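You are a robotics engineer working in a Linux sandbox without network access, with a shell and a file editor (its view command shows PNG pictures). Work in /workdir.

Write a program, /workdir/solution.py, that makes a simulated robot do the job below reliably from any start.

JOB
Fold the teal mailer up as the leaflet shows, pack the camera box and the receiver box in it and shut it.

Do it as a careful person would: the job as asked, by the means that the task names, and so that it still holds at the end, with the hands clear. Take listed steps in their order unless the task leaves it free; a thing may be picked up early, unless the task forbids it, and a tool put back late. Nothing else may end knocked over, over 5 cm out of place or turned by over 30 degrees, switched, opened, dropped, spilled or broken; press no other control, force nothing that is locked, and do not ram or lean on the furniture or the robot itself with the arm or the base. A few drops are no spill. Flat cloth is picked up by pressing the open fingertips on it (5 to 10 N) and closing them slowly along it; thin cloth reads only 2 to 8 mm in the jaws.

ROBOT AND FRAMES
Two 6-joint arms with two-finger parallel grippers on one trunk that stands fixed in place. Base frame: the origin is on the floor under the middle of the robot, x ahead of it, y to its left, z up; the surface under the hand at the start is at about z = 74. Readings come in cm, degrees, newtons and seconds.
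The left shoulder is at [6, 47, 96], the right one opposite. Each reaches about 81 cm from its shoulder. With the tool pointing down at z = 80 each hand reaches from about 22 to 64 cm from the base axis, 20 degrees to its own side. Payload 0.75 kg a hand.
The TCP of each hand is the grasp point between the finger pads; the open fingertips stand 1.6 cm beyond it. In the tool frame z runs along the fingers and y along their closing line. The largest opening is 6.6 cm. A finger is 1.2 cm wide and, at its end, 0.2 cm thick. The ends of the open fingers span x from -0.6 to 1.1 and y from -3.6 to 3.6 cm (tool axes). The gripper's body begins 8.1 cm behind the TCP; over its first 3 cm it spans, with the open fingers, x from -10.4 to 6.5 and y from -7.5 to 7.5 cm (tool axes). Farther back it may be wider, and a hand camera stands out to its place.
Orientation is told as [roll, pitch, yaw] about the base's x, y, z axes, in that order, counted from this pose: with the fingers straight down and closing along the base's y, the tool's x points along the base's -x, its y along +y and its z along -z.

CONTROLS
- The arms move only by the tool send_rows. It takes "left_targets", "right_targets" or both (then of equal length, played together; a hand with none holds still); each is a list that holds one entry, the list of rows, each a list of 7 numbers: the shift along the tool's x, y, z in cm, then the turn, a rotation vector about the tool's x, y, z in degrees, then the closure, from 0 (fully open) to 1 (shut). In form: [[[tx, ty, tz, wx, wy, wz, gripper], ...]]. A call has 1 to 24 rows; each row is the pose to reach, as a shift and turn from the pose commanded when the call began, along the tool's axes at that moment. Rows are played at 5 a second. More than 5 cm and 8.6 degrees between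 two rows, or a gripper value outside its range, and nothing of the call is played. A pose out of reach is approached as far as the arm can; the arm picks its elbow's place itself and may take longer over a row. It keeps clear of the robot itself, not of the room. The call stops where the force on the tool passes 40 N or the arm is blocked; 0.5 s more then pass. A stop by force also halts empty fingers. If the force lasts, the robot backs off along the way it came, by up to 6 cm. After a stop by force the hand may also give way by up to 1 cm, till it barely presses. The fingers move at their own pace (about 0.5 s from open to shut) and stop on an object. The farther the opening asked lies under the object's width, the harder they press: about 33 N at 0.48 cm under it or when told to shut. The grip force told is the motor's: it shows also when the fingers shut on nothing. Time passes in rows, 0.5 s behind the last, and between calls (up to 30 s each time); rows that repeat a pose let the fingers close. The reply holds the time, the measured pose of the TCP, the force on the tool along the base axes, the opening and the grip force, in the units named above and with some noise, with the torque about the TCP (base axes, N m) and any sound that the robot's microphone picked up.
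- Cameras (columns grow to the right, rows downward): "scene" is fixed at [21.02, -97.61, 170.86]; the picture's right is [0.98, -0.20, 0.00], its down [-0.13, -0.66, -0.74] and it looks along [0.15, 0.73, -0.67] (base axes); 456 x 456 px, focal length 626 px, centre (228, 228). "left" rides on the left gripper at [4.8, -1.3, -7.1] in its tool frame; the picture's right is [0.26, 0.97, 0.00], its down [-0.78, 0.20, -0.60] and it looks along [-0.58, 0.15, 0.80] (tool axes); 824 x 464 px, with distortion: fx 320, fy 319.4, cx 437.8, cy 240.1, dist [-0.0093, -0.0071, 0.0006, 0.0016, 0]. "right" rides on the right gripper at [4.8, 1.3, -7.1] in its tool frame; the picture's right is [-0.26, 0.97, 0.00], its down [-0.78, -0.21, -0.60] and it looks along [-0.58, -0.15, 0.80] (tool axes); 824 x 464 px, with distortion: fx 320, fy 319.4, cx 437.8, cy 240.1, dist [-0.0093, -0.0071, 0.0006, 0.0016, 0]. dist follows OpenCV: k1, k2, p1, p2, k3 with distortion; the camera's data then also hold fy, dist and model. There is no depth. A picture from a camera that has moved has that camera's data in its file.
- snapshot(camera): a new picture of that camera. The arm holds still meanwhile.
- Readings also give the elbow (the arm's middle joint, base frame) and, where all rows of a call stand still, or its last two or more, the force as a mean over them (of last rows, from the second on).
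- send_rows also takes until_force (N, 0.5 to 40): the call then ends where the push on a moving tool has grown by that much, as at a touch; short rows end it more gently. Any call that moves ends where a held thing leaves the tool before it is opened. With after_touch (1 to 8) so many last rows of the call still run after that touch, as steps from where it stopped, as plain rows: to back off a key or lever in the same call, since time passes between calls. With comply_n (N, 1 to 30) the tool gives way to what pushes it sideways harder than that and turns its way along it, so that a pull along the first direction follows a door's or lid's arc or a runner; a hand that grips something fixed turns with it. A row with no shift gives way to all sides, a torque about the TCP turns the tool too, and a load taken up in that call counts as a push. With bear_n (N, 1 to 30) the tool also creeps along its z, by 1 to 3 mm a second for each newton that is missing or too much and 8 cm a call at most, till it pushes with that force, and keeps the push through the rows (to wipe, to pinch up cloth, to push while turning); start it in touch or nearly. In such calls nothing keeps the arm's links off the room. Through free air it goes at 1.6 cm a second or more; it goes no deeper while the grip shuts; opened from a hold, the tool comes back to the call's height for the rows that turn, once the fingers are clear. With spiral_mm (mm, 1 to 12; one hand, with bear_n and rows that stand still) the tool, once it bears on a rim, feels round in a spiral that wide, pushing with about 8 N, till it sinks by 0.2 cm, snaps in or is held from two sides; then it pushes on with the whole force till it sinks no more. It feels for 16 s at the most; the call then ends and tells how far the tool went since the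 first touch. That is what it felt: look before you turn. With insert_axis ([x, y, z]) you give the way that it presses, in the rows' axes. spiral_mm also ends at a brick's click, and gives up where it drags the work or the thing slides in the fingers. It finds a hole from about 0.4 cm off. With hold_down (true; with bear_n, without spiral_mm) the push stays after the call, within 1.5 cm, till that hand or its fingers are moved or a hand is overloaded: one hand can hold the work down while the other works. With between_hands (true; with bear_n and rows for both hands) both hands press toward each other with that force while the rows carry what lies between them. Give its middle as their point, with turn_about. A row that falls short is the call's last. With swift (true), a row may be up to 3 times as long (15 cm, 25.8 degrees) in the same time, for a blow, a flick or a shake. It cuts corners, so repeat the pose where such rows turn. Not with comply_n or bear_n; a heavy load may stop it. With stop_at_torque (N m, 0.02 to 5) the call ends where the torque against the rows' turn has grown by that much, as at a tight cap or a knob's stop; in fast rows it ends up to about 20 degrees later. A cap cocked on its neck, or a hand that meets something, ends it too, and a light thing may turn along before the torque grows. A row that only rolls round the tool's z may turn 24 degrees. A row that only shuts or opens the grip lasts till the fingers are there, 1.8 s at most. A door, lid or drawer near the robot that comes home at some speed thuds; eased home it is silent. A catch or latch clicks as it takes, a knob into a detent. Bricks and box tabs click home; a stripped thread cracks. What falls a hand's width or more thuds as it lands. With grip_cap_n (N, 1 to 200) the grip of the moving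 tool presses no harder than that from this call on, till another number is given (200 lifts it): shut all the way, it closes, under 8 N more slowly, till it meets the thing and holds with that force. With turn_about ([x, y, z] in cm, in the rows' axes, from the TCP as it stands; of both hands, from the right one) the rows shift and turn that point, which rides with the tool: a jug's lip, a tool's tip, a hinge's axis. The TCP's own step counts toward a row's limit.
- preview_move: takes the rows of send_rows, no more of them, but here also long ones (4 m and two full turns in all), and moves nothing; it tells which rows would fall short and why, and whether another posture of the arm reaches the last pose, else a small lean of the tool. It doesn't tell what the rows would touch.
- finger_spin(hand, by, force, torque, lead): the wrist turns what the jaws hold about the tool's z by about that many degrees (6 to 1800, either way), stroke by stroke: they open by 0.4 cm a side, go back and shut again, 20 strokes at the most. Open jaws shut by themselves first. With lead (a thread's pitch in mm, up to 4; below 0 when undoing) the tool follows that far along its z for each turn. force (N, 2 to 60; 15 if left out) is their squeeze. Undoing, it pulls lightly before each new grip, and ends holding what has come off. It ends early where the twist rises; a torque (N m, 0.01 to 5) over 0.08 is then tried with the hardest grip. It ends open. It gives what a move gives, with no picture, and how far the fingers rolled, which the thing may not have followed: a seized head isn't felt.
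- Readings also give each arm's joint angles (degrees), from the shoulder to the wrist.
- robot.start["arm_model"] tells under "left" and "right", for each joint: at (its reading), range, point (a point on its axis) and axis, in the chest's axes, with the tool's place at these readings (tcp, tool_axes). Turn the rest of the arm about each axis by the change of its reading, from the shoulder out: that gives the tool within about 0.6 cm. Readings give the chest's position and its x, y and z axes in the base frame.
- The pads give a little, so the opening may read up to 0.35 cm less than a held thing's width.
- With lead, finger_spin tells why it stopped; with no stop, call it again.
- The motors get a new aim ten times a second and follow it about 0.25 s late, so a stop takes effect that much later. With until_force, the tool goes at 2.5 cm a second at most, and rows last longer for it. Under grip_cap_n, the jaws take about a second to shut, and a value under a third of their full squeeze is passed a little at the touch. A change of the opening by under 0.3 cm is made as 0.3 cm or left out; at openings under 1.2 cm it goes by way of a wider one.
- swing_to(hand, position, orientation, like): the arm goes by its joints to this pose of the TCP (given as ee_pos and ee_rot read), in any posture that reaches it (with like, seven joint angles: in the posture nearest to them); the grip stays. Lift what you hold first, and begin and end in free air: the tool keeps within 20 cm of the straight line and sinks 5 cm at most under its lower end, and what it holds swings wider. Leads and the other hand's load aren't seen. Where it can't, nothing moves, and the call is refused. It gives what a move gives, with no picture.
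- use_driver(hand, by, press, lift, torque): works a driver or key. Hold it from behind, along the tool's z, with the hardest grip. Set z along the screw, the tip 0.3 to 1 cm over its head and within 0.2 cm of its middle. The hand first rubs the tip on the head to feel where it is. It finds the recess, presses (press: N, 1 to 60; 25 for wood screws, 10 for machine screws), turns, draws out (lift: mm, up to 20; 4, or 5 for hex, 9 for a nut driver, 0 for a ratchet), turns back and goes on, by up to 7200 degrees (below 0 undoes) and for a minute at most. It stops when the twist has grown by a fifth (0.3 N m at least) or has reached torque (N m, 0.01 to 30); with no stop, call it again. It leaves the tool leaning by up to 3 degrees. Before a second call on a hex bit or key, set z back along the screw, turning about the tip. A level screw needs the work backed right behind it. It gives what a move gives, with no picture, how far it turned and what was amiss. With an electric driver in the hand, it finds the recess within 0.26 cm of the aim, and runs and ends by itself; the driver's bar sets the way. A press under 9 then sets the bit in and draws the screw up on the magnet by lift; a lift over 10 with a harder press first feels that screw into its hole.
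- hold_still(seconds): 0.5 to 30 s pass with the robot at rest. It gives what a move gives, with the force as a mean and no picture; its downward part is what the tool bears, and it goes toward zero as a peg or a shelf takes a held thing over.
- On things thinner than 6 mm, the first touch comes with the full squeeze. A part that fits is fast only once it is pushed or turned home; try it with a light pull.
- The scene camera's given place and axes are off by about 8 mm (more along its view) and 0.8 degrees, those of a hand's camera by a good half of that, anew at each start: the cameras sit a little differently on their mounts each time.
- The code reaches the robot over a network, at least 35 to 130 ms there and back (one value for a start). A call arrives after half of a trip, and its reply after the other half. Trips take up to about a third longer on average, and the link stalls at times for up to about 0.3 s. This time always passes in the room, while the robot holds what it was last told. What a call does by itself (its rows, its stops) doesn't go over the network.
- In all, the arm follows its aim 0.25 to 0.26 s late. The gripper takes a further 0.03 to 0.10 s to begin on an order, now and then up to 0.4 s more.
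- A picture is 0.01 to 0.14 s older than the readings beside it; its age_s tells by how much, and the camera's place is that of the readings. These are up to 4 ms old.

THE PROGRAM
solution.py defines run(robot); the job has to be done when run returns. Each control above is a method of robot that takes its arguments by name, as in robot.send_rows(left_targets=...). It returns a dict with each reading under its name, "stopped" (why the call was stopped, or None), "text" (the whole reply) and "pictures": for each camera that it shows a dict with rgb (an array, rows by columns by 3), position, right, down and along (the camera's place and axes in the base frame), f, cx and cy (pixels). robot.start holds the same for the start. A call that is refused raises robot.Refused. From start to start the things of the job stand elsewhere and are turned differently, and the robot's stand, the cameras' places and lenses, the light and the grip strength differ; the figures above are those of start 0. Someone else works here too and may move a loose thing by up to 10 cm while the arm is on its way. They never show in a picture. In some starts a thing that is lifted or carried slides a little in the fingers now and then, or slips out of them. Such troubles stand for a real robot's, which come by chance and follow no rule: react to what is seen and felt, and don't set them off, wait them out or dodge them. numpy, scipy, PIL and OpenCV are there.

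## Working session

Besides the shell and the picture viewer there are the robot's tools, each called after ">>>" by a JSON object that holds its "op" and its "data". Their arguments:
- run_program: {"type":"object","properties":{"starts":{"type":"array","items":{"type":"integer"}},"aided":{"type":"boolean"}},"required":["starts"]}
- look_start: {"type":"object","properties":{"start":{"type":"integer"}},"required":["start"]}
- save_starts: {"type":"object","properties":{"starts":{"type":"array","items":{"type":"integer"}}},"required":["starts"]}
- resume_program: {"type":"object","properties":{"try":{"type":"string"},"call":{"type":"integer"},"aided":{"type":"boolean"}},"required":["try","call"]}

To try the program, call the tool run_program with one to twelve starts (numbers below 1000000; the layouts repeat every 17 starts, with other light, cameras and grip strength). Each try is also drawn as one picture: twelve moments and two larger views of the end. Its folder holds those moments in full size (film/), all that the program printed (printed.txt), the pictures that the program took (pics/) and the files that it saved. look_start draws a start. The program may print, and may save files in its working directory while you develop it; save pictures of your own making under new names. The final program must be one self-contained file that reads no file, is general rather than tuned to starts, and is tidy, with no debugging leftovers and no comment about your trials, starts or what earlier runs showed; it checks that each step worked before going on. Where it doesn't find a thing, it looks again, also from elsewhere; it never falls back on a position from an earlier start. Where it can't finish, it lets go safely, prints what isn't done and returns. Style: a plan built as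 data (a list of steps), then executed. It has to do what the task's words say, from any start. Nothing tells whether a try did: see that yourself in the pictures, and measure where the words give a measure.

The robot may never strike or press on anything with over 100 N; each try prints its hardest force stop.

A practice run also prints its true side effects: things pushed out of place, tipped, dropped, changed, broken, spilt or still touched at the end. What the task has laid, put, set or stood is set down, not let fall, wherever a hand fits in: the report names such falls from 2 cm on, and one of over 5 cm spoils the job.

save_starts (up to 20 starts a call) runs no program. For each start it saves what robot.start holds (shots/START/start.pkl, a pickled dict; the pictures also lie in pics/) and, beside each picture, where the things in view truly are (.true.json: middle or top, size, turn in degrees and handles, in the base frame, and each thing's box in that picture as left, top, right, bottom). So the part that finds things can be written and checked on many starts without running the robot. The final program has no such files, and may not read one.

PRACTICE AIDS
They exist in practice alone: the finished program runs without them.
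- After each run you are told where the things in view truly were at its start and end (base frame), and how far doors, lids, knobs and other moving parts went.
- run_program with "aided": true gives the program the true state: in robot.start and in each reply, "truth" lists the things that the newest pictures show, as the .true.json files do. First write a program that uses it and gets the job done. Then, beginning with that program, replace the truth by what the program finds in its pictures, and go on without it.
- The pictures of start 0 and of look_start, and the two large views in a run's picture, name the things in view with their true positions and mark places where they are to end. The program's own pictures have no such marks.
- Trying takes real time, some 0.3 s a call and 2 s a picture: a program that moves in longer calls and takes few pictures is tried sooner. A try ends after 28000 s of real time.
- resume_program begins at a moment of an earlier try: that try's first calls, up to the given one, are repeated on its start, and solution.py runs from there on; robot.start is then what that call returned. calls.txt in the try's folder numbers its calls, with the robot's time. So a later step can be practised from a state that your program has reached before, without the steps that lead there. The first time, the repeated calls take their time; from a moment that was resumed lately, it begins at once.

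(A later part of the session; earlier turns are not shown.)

```bash
cd /workdir && cat src/d_job.py src/e_fold.py
```

```text
# ------------------------------------------------------------------------- moving and looking

REST = vec(25, -30, 122, 0, 88, 0)
LOOK = vec(48, -10, 105, 0, 68, 0)
SURVEY = [vec(21, 26, 95, 21, 61, -116), vec(17, 16, 130, 80, 63, -43), vec(57, -10, 135, -50, 40, -12),
          vec(62, 44, 57, -11, 84, 33), vec(69, 27, 81, -15, 57, 113), vec(46, 5, 113, 2, 66, -29)]


def goal(point, axes, opening=None, tip=TIP, push=(0, 0, 0)):
    return Goal(np.array(point, float), axes, opening, np.array(tip, float), np.array(push, float))


def lowest_tip(axes, y=0.0):
    """The end of the fingertip at `y` on the closing line that touches the table first."""
    return TIP + vec(-0.5 * np.clip(axes[2, 0] / 0.05, -1, 1), y, 0)


class Worker:
    """Moves and looks.  Goals are written for the left hand in the mailer frame, and are
    mirrored for the right hand."""

    def __init__(self, robot):
        self.robot, self.body = robot, Body(robot)
        self.arms = self.body.arms
        self.mailer = self.scene_error = None

    def placed(self, side, local):
        mirror, axes = np.diag([1.0, side, 1.0]), self.mailer.axes
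        return Goal(self.mailer.to_base(mirror @ local.point), axes @ mirror @ local.axes @ mirror,
                    local.opening, mirror @ local.tip, axes @ mirror @ local.push)

    def both(self, plans, **options):
        self.body.move({self.arms[side]: [self.placed(side, g) for g in goals] for side, goals in plans.items()},
                       **options)

    def go(self, side, *goals, **options):
        self.both({side: goals}, **options)

    def tip_at(self, side, tip=TIP):
        mirror = vec(1, side, 1)
        return mirror * self.mailer.from_base(self.arms[side].at(mirror * tip))

    def approach(self, goals, above=6.0):
        """Bring each hand in `goals` through free air over its goal, and down to it exactly."""
        targets = {self.arms[side]: self.placed(side, local) for side, local in goals.items()}
        opening = next(iter(goals.values())).opening
        self.body.sweep({arm: arm.solve(g.point + above * EZ - g.axes @ g.tip, g.axes)
                         for arm, g in targets.items()}, opening)
        self.body.move({arm: [g] for arm, g in targets.items()}, dwell=1)
        self.body.settle(*targets)

    def rise(self, *sides, by=(0, 0, 7), opening=None):
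        """Ease off any push, then move the hands by a step in the mailer frame."""
        eased = {self.arms[side]: self.arms[side].aimed()._replace(push=np.zeros(3)) for side in sides}
        self.body.move({arm: [g, g._replace(point=g.point + self.mailer.axes @ (vec(1, arm.side, 1) * by),
                                            opening=opening)] for arm, g in eased.items()})

    def rest(self, *sides):
        self.body.sweep({self.arms[side]: REST for side in sides or self.arms})

    def hand_view(self, side):
        arm = self.arms[side]
        return View(self.robot.snapshot(camera=arm.name)["pictures"][arm.name], arm)

    def scene_view(self):
        view = View(self.robot.snapshot(camera="scene")["pictures"]["scene"])
        if self.scene_error is not None:
            view.origin, view.axes = view.moved(self.scene_error)
        return view

    def let_go(self):
        """Set down or release whatever the hands hold, and draw them back into free air."""
        for arm in self.arms.values():
            if arm.width > 3 and arm.grip > 12:
                with suppress(Trouble):
                    held = arm.aimed()
                    self.body.move({arm: [held._replace(point=vec(*held.point[:2], TABLE + 0.5))]}, until_force=15)
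        for arm in self.arms.values():
            now = arm.aimed()._replace(push=np.zeros(3), opening=OPEN if arm.width > 2 else 2)
            back = now.point - 5 * now.axes[:, 2]
            for point in (now.point, back, vec(*back[:2], max(back[2], TABLE + 14))):
                with suppress(Trouble):
                    self.body.move({arm: [now._replace(point=point)]}, dwell=2)
            self.body.anchor(arm)

    def look(self, *sides, unsure=()):
        """Update the mailer's state from the hand cameras, as the hands stand."""
        self.robot.hold_still(seconds=0.5)
        self.views = [self.hand_view(side) for side in sides or self.arms]
        mailer, support = track(self.views, self.mailer, unsure)
        if support < 70 * len(self.views):
            mailer, support = track(self.views + [self.scene_view()], self.mailer, unsure, steps=(6, 4, 2, 1, 0.5))
        if support >= 70 * len(self.views):
            self.mailer = mailer
        return support

    def inspect(self, unsure=()):
        """Draw both hands back and look at the mailer from either side."""
        for joints in (LOOK, REST):
            self.body.sweep({arm: joints for arm in self.arms.values()}, OPEN)
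            if self.look(unsure=unsure) >= 140:
                return
        raise Trouble("the mailer does not look as it should")

    def survey(self):
        """Find the flat blank, and use it as the target to calibrate arms and cameras."""
        for arm in self.arms.values():
            self.body.anchor(arm)
        self.rest()
        self.scene_error = None
        place, share = find_blank(self.scene_view())
        self.mailer, shots = Mailer(place), {}
        for side, arm in self.arms.items():
            shots[arm] = []
            for joints in SURVEY:
                self.body.sweep({arm: joints}, OPEN)
                self.robot.hold_still(seconds=0.5)
                view = self.hand_view(side)
                rough = Mailer(find_blank(view, place, 6, 10)[0])
                shots[arm].append((view, locate_camera(view, rough)[1]))
            self.rest(side)
        scene = self.scene_view()
        if np.abs((find_blank(scene)[0] - place) / (1, 1, 4)).max() > 1:
            raise Trouble("the mailer moved while the cameras were being calibrated")
        error = calibrate(shots, self.mailer)
        self.note("cal %.2f share %.2f %s" % (error, share, [[0 if m is None else len(m.owners) for _, m in own] for own in shots.values()]))
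        if error > 1.5 or min(sum(matches is not None for _, matches in own) for own in shots.values()) < 3:
            raise Trouble("the pictures of the flat mailer do not agree")
        self.scene_error = locate_camera(scene, self.mailer)[0]


# ------------------------------------------------------------------------------------ folding

WALL_FOLDS = {
    "back": (1, -32, ((0, 70, 105, 140), (58, 14, -35, -76)), (8.4, 5, tool(-90, 15, -90)), (0, 18.5, tool(-90, 18, -90))),
    "front": (-1, 38, ((0, 15, 30, 50, 75, 100, 125, 145, 162), (73, 78, 75, 60, 30, -5, -25, -42, -50)),
              (-8.4, 5, tool(-90, 15, -90)), (0, 18.5, tool(-90, 18, -90))),
}
ENDS = {"back": 1, "front": -1}
EAR_PUSH = {-45: (-108, 52, 0), 20: (-100, 52, 0), 90: (-78, 52, 0), 145: (-70, 54, -10)}
EAR_GRIPS = {"back": {90: (35, 90)}, "front": {0: (0, -90), 55: (-18, -90), 105: (-18, -90), 143: (3, -90)}}
INNER_PUSH = {82: (60, -0.8, -80, 20), 108: (80, -0.4, -78, 25), 160: (84, 0.3, -77, 35), 180: (72, 0.3, -77, 35)}
HOOK = tool(-90, 10, -90)
FAR_SIDE = (0, 18.5, tool(-90, 15, 0), 12, OPEN)
ON_FLOOR = (-1.5, 5.3, tool(0, 10, 180))


class Folder(Worker):

    def press(self, goals, force=10, opening=0):
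        """Pin the card to the table with the fingertips, at (x, y, axes) for each side."""
        down = {side: goal((x, y, CARD), axes, opening, lowest_tip(axes)) for side, (x, y, axes) in goals.items()}
        self.approach({side: g._replace(point=g.point + 1.2 * EZ) for side, g in down.items()})
        self.body.move({self.arms[side]: [self.placed(side, g), self.placed(side, g._replace(push=-force * EZ))]
                        for side, g in down.items()}, step=0.5)

    def hook(self, side, x, y, length, angle, force=9, axes=HOOK):
        """Raise a flap that lies flat with its edge at y, while the other hand holds the blank: set
        a fingertip on the table, push it against the edge and follow the edge's arc."""
        pad = lowest_tip(axes, np.sign(axes[1, 1]) * OPEN / 2)
        edge = vec(x, y, 0.05)

        def at(point, push=(0, 0, 0)):
            return goal(point, axes, OPEN, pad, push)

        start = edge + 0.6 * EY
        self.approach({side: at(start + EZ)})
        self.go(side, at(start), at(start, -3 * EZ), step=0.4, dwell=1)
        edge[2] = self.tip_at(side, pad)[2]
        self.go(side, at(edge, -2 * EZ - force * EY), at(edge, -force * EY), step=0.15, dwell=2)
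        self.note("at", side, pad)
        self.go(side, *[at(edge + length * (rx(a) @ EY - EY), -force * (1 - max(a - 25, 0) / 80) * rx(a) @ EY)
                        for a in np.arange(angle, 0, -17 / length)[::-1]])
        self.note("arc", side, pad)

    def slide(self, place, spot=(-2.5, 13.5), force=8, twist=10):
        """Pin both outer walls and slide the blank to a new place."""
        def upright(side):
            reach = self.mailer.to_base((spot[0], side * spot[1], 0)) - self.arms[side].shoulder
            lean = np.degrees(np.arcsin(np.clip((np.hypot(*reach[:2]) - 53) / 20, 0, 0.7)))
            return tool(side * (bearing(reach) - self.mailer.place[2]), lean, side * bearing(reach) + twist)

        self.press({side: (*spot, upright(side)) for side in self.arms}, force)
        start, paths = self.mailer.place.copy(), {side: [] for side in self.arms}
        way = np.array(place) - start
        for share in np.linspace(0, 1, 3 + int(max(np.hypot(*way[:2]) / 0.7, abs(way[2]) / 2.5))):
            self.mailer.place = start + share * way
            for side, path in paths.items():
                axes = upright(side)
                path.append(self.placed(side, goal((*spot, CARD), axes, 0, lowest_tip(axes), -force * EZ)))
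        for path in paths.values():
            for k in range(1, len(path)):
                heading = path[k].point - path[k - 1].point
                path[k] = path[k]._replace(push=path[k].push + 0.6 * force * heading / (np.linalg.norm(heading) + 0.01))
        self.body.move({self.arms[side]: path for side, path in paths.items()}, dwell=1)
        self.note("slid", LEFT), self.note("slid", RIGHT)
        self.rise(LEFT, RIGHT)

    def check_pinch(self, *sides):
        if any(self.arms[side].width < 0.08 for side in sides):
            raise Trouble("the fingers missed the card")

    def hold(self, side, x, y, axes, force=12, opening=0):
        self.press({side: (x, y, axes)}, force, opening)

    def fold_wall(self, side, wall):
        """Pinch an ear of the front or back wall and crease the wall far over by it, so that it
        springs back to upright."""
        end, slant, ear_path, holder, steady = WALL_FOLDS[wall]
        hinge = vec(5.65 * end, 0, CARD / 2)

        def pinching(angle, opening=0.0, back=0.0):
            self.mailer.folds.update({wall: min(angle, 147), (wall + " ear", side): np.interp(angle, *ear_path)})
            ear = ry(-end * angle) @ rx(np.interp(angle, *ear_path))
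            axes = ear @ rz(slant) @ tool(-90, 90, -90)
            point = hinge + ry(-end * angle) @ vec(3 * end, 9, 0) + 2.2 * ear[:, 1]
            return goal(point - back * axes[:, 2], axes, opening, TIP + max(opening - 0.8, 0) / 2 * EY)

        self.hold(-side, *holder)
        self.hook(side, 8.4 * end, 14.15, 5.15, 45)
        self.rise(side, by=(0, 2.5, 0))
        jaws = pinching(0, OPEN)
        pad = lowest_tip(jaws.axes, OPEN / 2)
        self.go(side, goal((8.8 * end, 15.3, 1.5), jaws.axes, OPEN, pad), goal((8.8 * end, 15.3, 0.35), jaws.axes, OPEN, pad), dwell=1)
        self.note("low", side, pad)
        self.go(side, goal((8.8 * end, 11.7, 0.35), jaws.axes, OPEN, pad), step=0.5)
        self.note("in", side, pad)
        self.mailer.folds[wall + " ear", side] = ear_path[1][0]
        self.go(side, jaws, step=0.5, dwell=1)
        self.note("open", side, pad)
        self.go(side, pinching(0, 0.8), pinching(0), step=0.4, dwell=2)
        self.note("shut", side)
        self.check_pinch(side)
        self.rise(-side)
        self.hold(-side, *steady, force=8)

        for stop in (45, 90, 135, 160):
            self.go(side, *[pinching(a) for a in range(int(stop - 40 if stop < 150 else 140), stop + 1, 5)], dwell=1)
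            self.note("up %d" % stop, side)
        self.robot.hold_still(seconds=30)
        self.note("held", side)
        self.go(side, *[pinching(a) for a in range(155, 94, -5)], dwell=1)
        self.note("back", side)
        self.go(side, pinching(95)._replace(opening=2.5), pinching(90, back=7)._replace(opening=2.5))
        self.note("off", side)
        self.rise(-side)

    def on_ear(self, side, wall, wall_angle, angle, reach, height):
        """A point on a standing ear, and the ear's axes."""
        end = ENDS[wall]
        standing = ry(-end * wall_angle)
        ear = standing @ rx(angle)
        return vec(5.65 * end, 0, CARD / 2) + standing @ vec(height * end, 9, 0) + reach * ear[:, 1], ear

    def push_ear(self, side, wall="back", most=145):
        """Push an ear far round with the shut fingers, so that it springs back to square."""
        def pushing(angle, back=0.0):
            self.mailer.folds[wall + " ear", side] = max(angle, rests)
            point, ear = self.on_ear(side, wall, self.mailer.folds[wall], angle, 4.0, 1.7)
            axes = tool(*between(EAR_PUSH, angle))
            return goal(point - 0.5 * ear[:, 2] - back * axes[:, 2], axes, 0)

        rests = self.mailer.folds[wall + " ear", side]
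        first = min(rests, 60) - 35
        self.approach({side: pushing(first, 5)}, above=1.5)
        last = first
        for stop in (40, 90, most):
            self.go(side, *[pushing(a) for a in np.arange(stop, last - 1, -10)[::-1]], dwell=1)
            self.note("ear %d" % stop, side)
            last = stop
        self.robot.hold_still(seconds=8)
        rests = 86
        self.go(side, *[pushing(a) for a in range(most - 10, 59, -10)], pushing(60, 6))
        self.note("off")

    def square_ear(self, side, wall, most=90):
        """Pinch a standing ear, crease it by turning the hand, and leave it square with its wall upright."""
        def pinching(wall_angle, angle, opening=0.0, back=0.0):
            self.mailer.folds.update({wall: wall_angle, (wall + " ear", side): angle})
            point, ear = self.on_ear(side, wall, wall_angle, angle, 3.2, 3.6)
            lean, spin = between(EAR_GRIPS[wall], angle)
            axes = ear @ rz(ENDS[wall] * (lean - 90)) @ tool(-90, 90, spin)
            return goal(point - back * axes[:, 2], axes, opening)

        standing, first = self.mailer.folds[wall], self.mailer.folds[wall + " ear", side]
        self.approach({side: pinching(standing, first, 5, 4)}, above=3)
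        self.go(side, pinching(standing, first, 5), pinching(standing, first, 0.8), pinching(standing, first), step=1, dwell=2)
        self.note("shut", side)
        self.check_pinch(side)
        if most > 90:
            self.go(side, *[pinching(86, a) for a in np.arange(most, first, -10)[::-1]], dwell=1)
            self.note("over", side)
            self.robot.hold_still(seconds=8)
            self.go(side, *[pinching(86, a) for a in range(most - 10, 90, -10)])
        self.go(side, pinching(93, 92), dwell=2)
        self.note("square", side)
        self.go(side, pinching(92, 92, 2), pinching(88, 88, 2.5, 6))
        self.note("off")

    def on_wall(self, side, outer, top, inner, reach):
        """The point on the inner wall's face at `reach` from its crease, with the wall so bent."""
        self.mailer.folds.update({("outer", side): outer, ("top", side): top, ("inner", side): inner})
        return (vec(0, 9.33, CARD / 2) + rx(outer) @ (6.3 * EY + rx(top) @ (0.67 * EY + rx(inner) @ vec(0, reach, -CARD / 2))))[1:]

    def roll_wall(self, side):
        """Raise a side wall and bend its inner half over the ears, while the other hand holds the floor.
        The finger pushes close to the creases, so that the narrow top of the wall turns first."""
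        def scoop(y, z, push=(0, 0, 0), opening=OPEN):
            high = np.clip((z - 2) / 5, 0, 1)
            return goal((ON_FLOOR[0] - 2.3 * high, y, z), tool(-90 + 5 * high, 46 + 8 * high, 90), opening, TIP - opening / 2 * EY, push)

        self.hook(side, ON_FLOOR[0], 22.43, 6.8, 54, 10, tool(-90, 10, 90))
        self.rise(side, by=(0, 3, 0))
        self.on_wall(side, 0, 4, 6, 0)
        self.approach({side: scoop(23.2, 0.6)}, above=3)
        self.note("off", side, TIP - OPEN / 2 * EY)
        self.go(side, scoop(21.6, 0.8), step=0.4, dwell=1)
        self.note("under", side, TIP - OPEN / 2 * EY)
        if self.tip_at(side, TIP - OPEN / 2 * EY)[1] > 22.2:
            raise Trouble("the finger did not get under the side wall")
        for point in ((21.2, 1.8), (20.4, 3.1), (19.2, 4.4)):
            self.go(side, scoop(*point), step=0.6, dwell=1)
            self.note("lift", side, TIP - OPEN / 2 * EY)
        for bent, push in (((30, 8, 20, 3.2), 2), ((50, 5, 18, 2.3), 2), ((72, 3, 16, 1.6), 3), ((90, 3, 16, 1.3), 3),
                           ((90, 20, 22, 1.3), 6), ((90, 40, 22, 1.4), 6), ((90, 52, 22, 1.8), 5), ((90, 60, 22, 2.4), 4)):
            self.go(side, scoop(*self.on_wall(side, *bent), push * rx(sum(bent[:3])) @ EZ), step=0.6, dwell=1)
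            self.note("bend", side, TIP - OPEN / 2 * EY)
        self.go(side, scoop(*self.on_wall(side, *bent), push * rx(sum(bent[:3])) @ EZ, 0), step=0.6, dwell=3)
        self.note("shut", side)

    def lock_wall(self, side):
        """Push the inner wall home with the far hand, and press the ridge down until the tabs click."""
        def pushing(bend, reach=5.2, push=0, down=0):
            top, x, heading, lean = between(INNER_PUSH, bend)
            y, z = self.on_wall(side, 90, top, bend - top, reach)
            return goal((x, -y, z), tool(heading, lean, 180 + heading), 0, push=(0, -push, -down))

        def backing(y, z, inward=0, down=0):
            return goal((0.8, y, z), tool(-85, 62, -40), 4.6, TIP + (-0.5, 2.3, 0), (0, -inward, -down))

        clicks = self.body.clicks
        self.rise(-side, by=(0, 0.5, 10))
        over = pushing(82, 4.6)
        self.go(-side, over._replace(point=over.point + 1.5 * EZ), over, pushing(95, 4.9), pushing(108), step=1, dwell=1)
        self.note("over", -side)
        self.rise(side, by=(0, 9, 3))
        self.note("left", side)
        self.approach({side: backing(14, 5.3)}, above=2)
        self.go(side, backing(9.5, 5.3), step=0.7, dwell=1)
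        self.note("back", side)
        self.go(-side, *[pushing(bend) for bend in range(110, 151, 10)], step=0.7, dwell=1)
        self.note("push", -side)
        for bend, force in ((163, 3), (170, 5), (175, 6), (178, 7), (180, 9), (180, 12)):
            self.both({-side: [pushing(bend, push=force, down=-force / 4)], side: [backing(9.5, 5.2, force + 2, force / 4)]},
                      step=0.4, dwell=1)
            self.note("home", -side)
            if self.tip_at(-side)[1] < -8.25:
                break
        for z, force in ((4.8, 4), (4.4, 10), (4.2, 15), (4.1, 20), (4.1, 24)):
            self.both({-side: [pushing(180, 9.6 - z, push=5, down=1)], side: [backing(9.5, z, 5, force)]}, step=0.4, dwell=2)
            self.note("press", side)
            if force >= 20 and self.body.clicks >= clicks + 2:
                break
        self.both({-side: [pushing(180, 5.4)], side: [backing(9.5, 4.2, 0, 14)]})
        self.go(-side, pushing(150), step=0.6, dwell=1)
        self.note("free", -side)
        self.go(side, backing(9.5, 5.2), backing(11, 6))
        self.note("off")
        self.rise(-side, by=(-1, 3, 9))
        self.rise(side, by=(0, 5, 5))
        self.note("clear")
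        if self.body.clicks < clicks + 2:
            raise Trouble("the side wall's tabs did not click")

    def note(self, *a):
        pass
```

```bash
cd /workdir && cat src/b_model.py src/f_pack.py src/g_shut.py src/h_plan.py
```

```text
# ------------------------------------------------------------------------------ the mailer

CARD = 0.3


def arc(x, y, radius, start, end, count):
    return [(x + radius * cos(a), y + radius * sin(a)) for a in np.linspace(start, end, count)]


def mirrored(half):
    return half + [(x, -y) for x, y in reversed(half)]


# A panel of the flat blank: its parent, a point on its crease, the crease's axis, its outline.
Panel = namedtuple("Panel", "parent pivot axis outline")


def blank_panels():
    panels = {
        "floor": Panel(None, (0, 0), EZ, mirrored([(-5.65, 9.33), (5.65, 9.33)])),
        "front": Panel("floor", (-5.65, 0), EY,
                       mirrored(arc(-11.9, 0, 1, 15, 90, 4) + [(-11.9, 8.97), (-5.65, 8.97)])),
        "back": Panel("floor", (5.65, 0), -EY, mirrored([(5.65, 8.97), (11.95, 8.97)])),
        "lid": Panel("back", (11.95, 0), -EY, mirrored([(11.95, 8.2), (23.0, 8.2)])),
        "tuck": Panel("lid", (23.0, 0), -EY, mirrored([(23.0, 7.7)] + arc(26.55, 5.7, 2, 90, 0, 4))),
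    }
    ear = [(5.97, 8.97), (6.03, 13.6), (6.3, 14.15), (10.25, 14.15), (11.55, 11.7), (11.7, 8.97)]
    wing = [(12.1, 8.2), (12.6, 9.75), (13.55, 11.15), (15.05, 12.5), (16.8, 13.55), (20.4, 13.55), (22.15, 8.2)]
    for side in (LEFT, RIGHT):
        for name, parent, crease, outline in (
                ("front ear", "front", 9.0, [(-x, y) for x, y in ear]),
                ("back ear", "back", 9.0, ear),
                ("wing", "lid", 8.17, wing),
                ("outer", "floor", 9.33, [(-5.8, 9.33), (-5.8, 15.63), (5.8, 15.63), (5.8, 9.33)]),
                ("top", ("outer", side), 15.63, [(-5.33, 15.63), (-5.33, 16.3), (5.33, 16.3), (5.33, 15.63)]),
                ("inner", ("top", side), 16.3, [(-5.33, 16.3), (-5.13, 22.43), (5.13, 22.43), (5.33, 16.3)])):
            panels[name, side] = Panel(parent, (0, side * crease), side * EX, [(x, side * y) for x, y in outline])
    return panels


PANELS = blank_panels()


class Mailer:
    """Where the mailer lies (x, y, yaw) and how far each panel is folded."""

    def __init__(self, place, folds=None):
        self.place = np.array(place, float)
        self.folds = {name: 0.0 for name in PANELS} if folds is None else dict(folds)

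    @property
    def axes(self):
        return rz(self.place[2])

    def to_base(self, points):
        return np.asarray(points, float) @ self.axes.T + vec(*self.place[:2], TABLE)

    def from_base(self, points):
        return (np.asarray(points, float) - vec(*self.place[:2], TABLE)) @ self.axes

    def frames(self):
        """For each panel, the turn and shift that take the flat blank's points to the base frame."""
        frames = {None: (self.axes, vec(*self.place[:2], TABLE))}
        for name, panel in PANELS.items():
            axes, origin = frames[panel.parent]
            pivot, index = vec(*panel.pivot, CARD / 2), int(np.abs(panel.axis).argmax())
            folded = axes @ axis_turn(index, panel.axis[index] * self.folds[name])
            frames[name] = folded, origin + (axes - folded) @ pivot
        return frames


def edge_samples(outline, step=0.6, margin=0.3):
    """Points along an outline, and the outward normal at each."""
    corners = np.array(outline, float)
    following = np.roll(corners, -1, 0)
    sense = np.sign((corners[:, 0] * following[:, 1] - corners[:, 1] * following[:, 0]).sum())
    points, normals = [], []
    for a, b in zip(corners, following):
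        length = np.linalg.norm(b - a)
        count = int((length - 2 * margin) / step + 1) if length > 2 * margin else 0
        along = (b - a) / length
        for k in range(count):
            points.append((a + b) / 2 + along * step * (k - (count - 1) / 2))
            normals.append(sense * vec(along[1], -along[0]))
    return np.array(points), np.array(normals)


def all_edges():
    """Samples of all panels' outlines: the panel of each, its point and its normal in the flat blank."""
    samples = [edge_samples(panel.outline) for panel in PANELS.values()]
    owners = np.concatenate([[index] * len(points) for index, (points, _) in enumerate(samples)])
    return (owners, *(np.pad(np.concatenate(part), ((0, 0), (0, 1))) for part in zip(*samples)))


def panel_map():
    """The flat blank as a raster of millimetres that holds each panel's number, from 1 on."""
    raster = np.zeros((601, 601), np.uint8)
    for index, panel in enumerate(PANELS.values()):
        cv2.fillPoly(raster, [np.round(10 * np.array(panel.outline)[:, ::-1] + 300).astype(np.int32)], index + 1)
    return raster


EDGE_OWNER, EDGE_POINT, EDGE_NORMAL = all_edges()
PANEL_MAP = panel_map()


# ------------------------------------------------------------------------------------ packing

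# A box to pack: the hand on its side, its length, width and height, how far to that side it goes,
# the share of its print that must be seen, and the print on its top as rectangles (x0, x1, y0, y1, brightness against the table, yellowness).
Box = namedtuple("Box", "side size berth sure print")
BOXES = {
    "camera box": Box(LEFT, (5.8, 4.6, 2.0), 2.8, 0.36, [
        (-2.9, 2.9, -2.3, 0.92, 1.0, 0.9), (-2.9, 2.9, 0.92, 2.3, 0.42, 0), (-2.6, 1.1, 1.35, 2.0, 0.75, 0),
        (-2.6, 2.4, -0.25, 0.25, 0.8, 0.75)]),
    "receiver box": Box(RIGHT, (7.2, 4.2, 1.9), 3.0, 0.5, [
        (-3.6, 3.6, -2.1, 0.84, 1.35, 0), (-3.6, 3.6, 0.84, 2.1, 0.42, 0), (-3.2, 1.4, 1.15, 1.75, 0.85, 0),
        (-3.2, 3.0, -0.45, 0.45, 0.9, 0), (-3.2, 2.0, -1.5, -1.1, 1.15, 0)]),
}
SEEK = [(21, 31, 0), (27, 21, -40), (27, 44, 40), (36, 34, 0)]
PARKING = (36, 43, 0)
IN_TRAY = tool(0, 12, 180)


def find_box(view, box, centre, radius, cell=0.2):
    """The place (x, y, yaw) within `radius` of `centre` where the view best shows the box's top,
    and the share of its print that is seen there."""
    def details(image):
        return cv2.GaussianBlur(image, (0, 0), 0.15 / cell) - cv2.GaussianBlur(image, (0, 0), 1.0 / cell)

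    def square(half):
        span = np.arange(-int(half / cell), int(half / cell) + 1) * cell
        return np.stack(np.meshgrid(span, span, [0], indexing="ij"), -1)[:, :, 0]

    x, y, _ = np.moveaxis(square(8), -1, 0)
    pattern = np.zeros((*x.shape, 2), np.float32)
    for x0, x1, y0, y1, brightness, yellowness in box.print:
        pattern[(x0 < x) & (x < x1) & (y0 < y) & (y < y1)] = np.log(brightness), yellowness
    pattern = details(pattern)[np.abs(x[:, 0]) < box.size[0] / 2 + 0.5][:, np.abs(y[0]) < box.size[1] / 2 + 0.5]
    marks = np.dstack([np.log(view.light + 5), view.yellow])
    grid, best = square(radius + 6), (-np.inf, None)
    for yaw in range(0, 180, 4):
        points = grid @ rz(yaw).T + vec(*centre[:2], TABLE + box.size[2])
        seen = details(sample(marks, view.project(points)))
        for turned in (pattern, pattern[::-1, ::-1]):
            scores = 1 - cv2.matchTemplate(seen, turned, cv2.TM_SQDIFF) / (pattern ** 2).sum()
            places = points[len(pattern) // 2:, pattern.shape[1] // 2:][:len(scores), :scores.shape[1]]
            scores[np.linalg.norm(places[..., :2] - centre[:2], axis=2) > radius] = -1
            if scores.max() > best[0]:
                best = scores.max(), vec(*places[np.unravel_index(scores.argmax(), scores.shape)][:2], yaw)
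    return best[1], best[0]


def area_in_tray(view, box, mailer, cell=0.25):
    """How many square centimetres of the box's own colour the view shows within the tray."""
    grid = np.stack(np.meshgrid(np.arange(-5, 5, cell), np.arange(-8, 8, cell), [CARD + box.size[2]]), -1)[:, :, 0]
    pixels = view.project(mailer.to_base(grid))
    light, tint, yellow = (sample(image, pixels) for image in (view.light, view.tint, view.yellow))
    return ((light > 60) & (tint < 0.15 * light) & ((yellow > 0.35) == (box.print[0][5] > 0))).sum() * cell ** 2


def box_grip(place, height, opening=None, push=0):
    """A grip across a box at (x, y, yaw), with the bulk of the hand away from the robot."""
    return goal((*place[:2], TABLE + height), tool(180 + wrap(place[2], 180), 12, 180), opening, push=-push * EZ)


class Packer(Folder):

    def hover(self, box, place, height):
        arm, over = self.arms[box.side], box_grip(place, height)
        self.body.sweep({arm: arm.solve(over.point - over.axes @ TIP, over.axes)}, OPEN)

    def see_box(self, box, centre, radius):
        """The box's place as its hand's camera shows it, or None."""
        self.robot.hold_still(seconds=0.5)
        place, share = find_box(self.hand_view(box.side), box, centre, radius)
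        self.note("box %s %.2f" % (place.round(1), share))
        return place if share > box.sure else None

    def find(self, box):
        mirror = vec(1, box.side, box.side)
        for spot in SEEK:
            self.hover(box, mirror * spot, 22)
            place = self.see_box(box, mirror * (35, 30, 0), 26)
            if place is not None:
                return place
        raise Trouble("a box is not in sight")

    def check_hold(self, box):
        if abs(self.arms[box.side].width - box.size[1]) > 0.45:
            raise Trouble("a box is not in the jaws")

    def pick(self, box, place):
        arm = self.arms[box.side]
        for _ in range(4):
            self.hover(box, place, 9)
            expected, place = place, self.see_box(box, place, 11)
            if place is None:
                place = self.find(box)
            elif np.linalg.norm((place - expected)[:2]) < 1.5:
                break
        else:
            raise Trouble("a box does not stay where it was seen")
        self.body.move({arm: [box_grip(place, 3)]}, dwell=1)
        self.body.settle(arm)
        self.body.move({arm: [box_grip(place, 0.45), box_grip(place, 0.45, box.size[1] - 0.6)]}, step=1, dwell=4)
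        self.note("grip", box.side)
        self.check_hold(box)
        self.body.move({arm: [box_grip(place, 2.5)]})

    def park(self, name):
        """Set a box down out of the way of the folding, unless it lies there already."""
        box = BOXES[name]
        arm, place = self.arms[box.side], self.find(box)
        if box.side * place[1] < PARKING[1] - 5:
            self.pick(box, place)
            place = vec(1, box.side, 1) * PARKING
            self.body.move({arm: [box_grip(place, 2.5)]}, dwell=1)
            self.check_hold(box)
            self.body.move({arm: [box_grip(place, 0.45, push=2)]}, step=0.7, dwell=1)
            self.body.move({arm: [box_grip(place, 0.45, OPEN)]}, dwell=3)
            self.body.move({arm: [box_grip(place, 8)]})
        self.rest(box.side)

    def lies_in_tray(self, box):
        self.approach({box.side: goal((-1.5, box.berth, 12), IN_TRAY, OPEN)}, above=0)
        self.robot.hold_still(seconds=0.5)
        area = area_in_tray(self.hand_view(box.side), box, self.mailer)
        self.note("area %.1f" % area)
        self.go(box.side, goal((-4, 22, 13), IN_TRAY))
        return area > 8

    def pack(self, name):
        box = BOXES[name]
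        side, arm = box.side, self.arms[box.side]

        def berth(x, height, opening=None, push=0):
            return goal((x, box.berth, height), IN_TRAY, opening, push=-push * EZ)

        self.pick(box, self.find(box))
        self.rise(side, by=(0, 0, 8))
        self.approach({side: goal((-2, 26, 10), IN_TRAY)}, above=1)
        self.go(side, berth(-1, 10), berth(0.2, 8), dwell=1)
        self.body.settle(arm)
        self.check_hold(box)
        self.go(side, berth(0.2, 2), berth(0.2, 0.75, push=2), step=0.7, dwell=1)
        self.note("down", side)
        self.go(side, berth(0.2, 0.75, box.size[1] + 0.8), dwell=3)
        self.go(side, berth(0, 4), berth(-1.5, 10))
        if not self.lies_in_tray(box):
            raise Trouble("the %s is not seen in the tray" % name)
        self.rest(side)


# ----------------------------------------------------------------------------------- shutting

LID_HINGE = vec(5.65, 0, 6.45)


class Closer(Packer):

    def on_lid(self, lid, along, across=0.0):
        """A point on the lid when it is so far shut, and the lid's axes."""
        self.mailer.folds["lid"] = lid
        axes = ry(-90 - lid)
        return LID_HINGE + axes @ vec(along, across, 0), axes

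    def enter_wings(self):
        """Pinch both wings, fold them in, and lead them by the lid into the tray."""
        def pinching(side, lid, angle, opening=0.0, back=0.0, thrust=0.0):
            self.mailer.folds["wing", side] = angle
            point, axes = self.on_lid(lid, 7.15 + 1.05 * side, 8.17)
            wing = axes @ rx(angle)
            hand = wing @ rz(10 - 2 * side) @ tool(180, 90, -90)
            return goal(point + 2.5 * wing[:, 1] - back * hand[:, 2], hand, opening, push=-thrust * axes[:, 0])

        def pinch(*states, **options):
            plans = {LEFT: [], RIGHT: []}
            for state in states:
                for side, goals in plans.items():
                    goals.append(pinching(side, *state))
            self.both(plans, **options)
            self.note("wing %s" % (state,), LEFT), self.note("", RIGHT)

        self.approach({side: pinching(side, 0, 0, 3, 4) for side in self.arms}, above=2)
        pinch((0, 0, 3), (0, 0, 0.8), (0, 0), step=1, dwell=2)
        self.check_pinch(LEFT, RIGHT)
        for stop in (48, 93):
            pinch(*[(0, a, 0, 0, 2) for a in range(stop - 40, stop + 1, 5)], dwell=1)
        for stop in (18, 38, 58):
            pinch(*[(a, 93, 0, 0, 3) for a in range(stop - 15, stop + 1, 5)], dwell=1)
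        self.robot.hold_still(seconds=10)
        pinch(*[(a, 91, 0, 0, 2) for a in range(55, 39, -5)], dwell=1)
        pinch((40, 90, 1.2), dwell=2)
        pinch((38, 90, 1.2, 4.5), dwell=1)
        self.rise(LEFT, RIGHT, by=(-2, 8, 0))
        self.note("off")

    def on_tuck(self, lid, angle, reach, across):
        """A point on the tuck flap, and the flap's axes."""
        self.mailer.folds["tuck"] = angle
        point, axes = self.on_lid(lid, 11.05, across)
        tuck = axes @ ry(-angle)
        return point + reach * tuck[:, 0], tuck

    def hold_ridge(self, side, force=13):
        down = goal((0.3, 8.95, 6.65), tool(-108, 26, -108), 0)
        self.approach({side: down._replace(point=down.point + (0, 3, 2.5))}, above=4)
        self.go(side, down._replace(point=down.point + (0, 0.4, 1.2)), down, down._replace(push=-force * vec(0.08, 0.28, 1)), step=0.5, dwell=1)
        self.note("ridge", side)

    def crease_tuck(self, side):
        """Pinch the tuck flap from the side and crease it, while the other hand holds the tray."""
        def pinching(angle, opening=0.0, back=0.0, thrust=0.0):
            point, tuck = self.on_tuck(lid, angle, 2.8, 6.5 + back)
            return goal(point, tuck @ tool(-90, 90, 90), opening, push=ry(-90 - lid) @ vec(-thrust, 0, 0))

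        lid = self.mailer.folds["lid"]
        self.approach({side: pinching(0, 5, 4)}, above=0)
        self.go(side, pinching(0, 5), pinching(0, 0.8), pinching(0), step=1, dwell=2)
        self.note("shut", side)
        self.check_pinch(side)
        for first in (0, 54):
            self.go(side, *[pinching(a, thrust=2 + a / 30) for a in np.linspace(first, first + 54, 11)], dwell=1)
            self.note("tuck", side), self.note("", -side)
        self.robot.hold_still(seconds=10)
        self.go(side, *[pinching(a) for a in range(100, 59, -5)], dwell=1)
        self.note("back", side)
        self.go(side, pinching(60, 1.5), pinching(60, 1.5, 5))
        self.note("out", side)

    def enter_tuck(self, side):
        """Straddle the lid's front corner: one finger folds the tuck flap under, and the other presses
        the lid down until it is shut."""
        def straddling(lid, angle, gap=0.0, folding=0.0, closing=0.0):
            face, tuck = self.on_tuck(lid, angle, 3.0, -1.5)
            top, axes = self.on_lid(lid, 8.3, -1.5)
            face, top = face - CARD / 2 * tuck[:, 2], top - (CARD / 2 + gap) * axes[:, 2]
            span = top - face
            hand = ry(-np.degrees(np.arctan2(span[2], span[0]))) @ tool(-90, 20, 0)
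            return goal((face + top) / 2, hand, np.linalg.norm(span), lowest_tip(hand), folding * tuck[:, 2] + closing * axes[:, 2])

        def pressing(lid, force, lean):
            top, axes = self.on_lid(lid, 8.3, -1.5)
            hand = ry(-lean) @ tool(-90, 20, 0)
            return goal(top - CARD / 2 * axes[:, 2], hand, OPEN, lowest_tip(hand, OPEN / 2), force * axes[:, 2])

        first = straddling(43, 58, 2.2)
        self.approach({side: first._replace(point=first.point + 1.5 * EZ)}, above=2)
        for state in ((43, 60, 2.2, 0.5), (44, 75, 1.5, 2), (46, 90, 0.7, 3, 0.5), (48, 105, 0, 4, 1.5), (52, 116, 0, 5, 2.5),
                      (57, 116, 0, 5, 3), (62, 115, 0, 5, 3), (69, 110, 0, 4, 3)):
            self.go(side, straddling(*state), step=0.3, dwell=1)
            self.note("push %d %d" % state[:2], side), self.note("", -side)
        self.go(side, pressing(70, 3, 20), step=0.4, dwell=1)
        self.note("off", side)
        for state in ((80, 4, 12), (90, 6, 8), (90, 14, 8)):
            self.go(side, pressing(*state), step=0.4, dwell=1)
            self.note("press", side)
        self.robot.hold_still(seconds=5)
        self.rise(side)
        self.note("off")
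        self.rise(-side, by=(0, 3, 6))

    def shift_tray(self, place):
        """Take the tray by a side wall and draw it to a new place."""
        def gripping(height, opening):
            return goal((-2, 9, height), tool(0, 8, 180), opening)

        side = LEFT if self.mailer.place[1] > 0 else RIGHT
        self.approach({side: gripping(8, 3.5)})
        self.go(side, gripping(5, 3.5), gripping(5, 0.7), step=1, dwell=3)
        self.note("grip", side)
        self.mailer.place = vec(*place)
        self.go(side, gripping(5, 0.7), step=1, swing=3, dwell=1)
        self.go(side, gripping(5, 3), gripping(11, 3), step=1.5)
        self.note("shifted", side)


# ----------------------------------------------------------------------------------- the plan

class Job(Closer):

    def lies_at(self, place):
        return np.abs((self.mailer.place - place) / (1.5, 1.5, 6)).max() < 1

    def lay(self, place, spot, twist):
        if not self.lies_at(place):
            self.slide(place, spot, twist=twist)
            self.inspect()
        if not self.lies_at(place):
            raise Trouble("the mailer did not slide to its place")

    def raise_wall(self, wall):
        self.fold_wall(LEFT, wall)
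        ears = {(wall + " ear", side): range(-40, 40, 5) for side in self.arms}
        self.inspect({wall: range(0, 110, 5), **ears})
        if self.mailer.folds[wall] < 60:
            raise Trouble("the %s wall did not stay up" % wall)
        self.mailer.folds[wall] = {"back": 82, "front": 90}[wall]

    def fold_ears(self, side):
        self.mailer.folds.update(front=88, back=82)
        self.hold(-side, *FAR_SIDE)
        self.square_ear(side, "front", 143)
        self.rest(side)
        self.push_ear(side)
        self.square_ear(side, "back")
        self.rest(side)
        self.rise(-side, by=(0, 0, 10))
        self.rest(-side)
        self.inspect()

    def close_side(self, side):
        self.mailer.folds.update(front=88, back=84)
        self.hold(-side, *ON_FLOOR)
        self.roll_wall(side)
        self.lock_wall(side)
        self.mailer.folds.update({(name, side): 90 for name in ("outer", "top", "inner", "front ear", "back ear")})
        self.inspect()

    def place_tray(self, place):
        self.mailer.folds.update(front=89, back=89)
        self.shift_tray(place)
        self.inspect()

    def fold_wings(self):
        self.enter_wings()
        self.inspect()

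    def fold_tuck(self):
        self.mailer.folds["lid"] = 40
        self.hold_ridge(LEFT)
        self.crease_tuck(RIGHT)
        self.rise(RIGHT, by=(-2, 8, 6))
        self.body.sweep({self.arms[RIGHT]: LOOK}, OPEN)
        self.mailer.folds.update(lid=44, tuck=56)
        self.look(RIGHT)

    def shut_lid(self):
        self.enter_tuck(RIGHT)
        self.inspect()

    def carry_out(self, step):
        """Try a step until it has worked, but no more often than it allows."""
        for attempt in range(step.attempts):
            try:
                if attempt and self.scene_error is not None:
                    self.inspect()
                step.action(self, *step.arguments)
                return True
            except Trouble as trouble:
                print("Trouble at '%s': %s." % (step.what, trouble))
                self.let_go()
        return False


Step = namedtuple("Step", "what action arguments attempts", defaults=((), 2))
PLAN = [
    Step("find the flat mailer", Job.survey),
    Step("set the camera box aside", Job.park, ["camera box"]),
    Step("set the receiver box aside", Job.park, ["receiver box"]),
    Step("look at the mailer", Job.inspect),
    Step("lay the mailer square", Job.lay, [(30, 0, 0), (0, 13.5), 10]),
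    Step("fold the back wall up", Job.raise_wall, ["back"]),
    Step("slide the mailer out", Job.lay, [(41, 0, 0), (-2.5, 13.5), 55]),
    Step("fold the front wall up", Job.raise_wall, ["front"]),
    Step("slide the mailer back", Job.lay, [(37.5, 0, 0), (-2.5, 13.5), 55]),
    Step("fold the left ears in", Job.fold_ears, [LEFT]),
    Step("fold the right ears in", Job.fold_ears, [RIGHT]),
    Step("roll the left wall over its ears", Job.close_side, [LEFT]),
    Step("roll the right wall over its ears", Job.close_side, [RIGHT]),
    Step("set the tray square", Job.place_tray, [(40, 0, 0)]),
    Step("pack the camera box", Job.pack, ["camera box"]),
    Step("pack the receiver box", Job.pack, ["receiver box"]),
    Step("look at the tray", Job.inspect),
    Step("fold the lid's wings in", Job.fold_wings),
    Step("fold the tuck flap", Job.fold_tuck),
    Step("shut the lid", Job.shut_lid),
]
```

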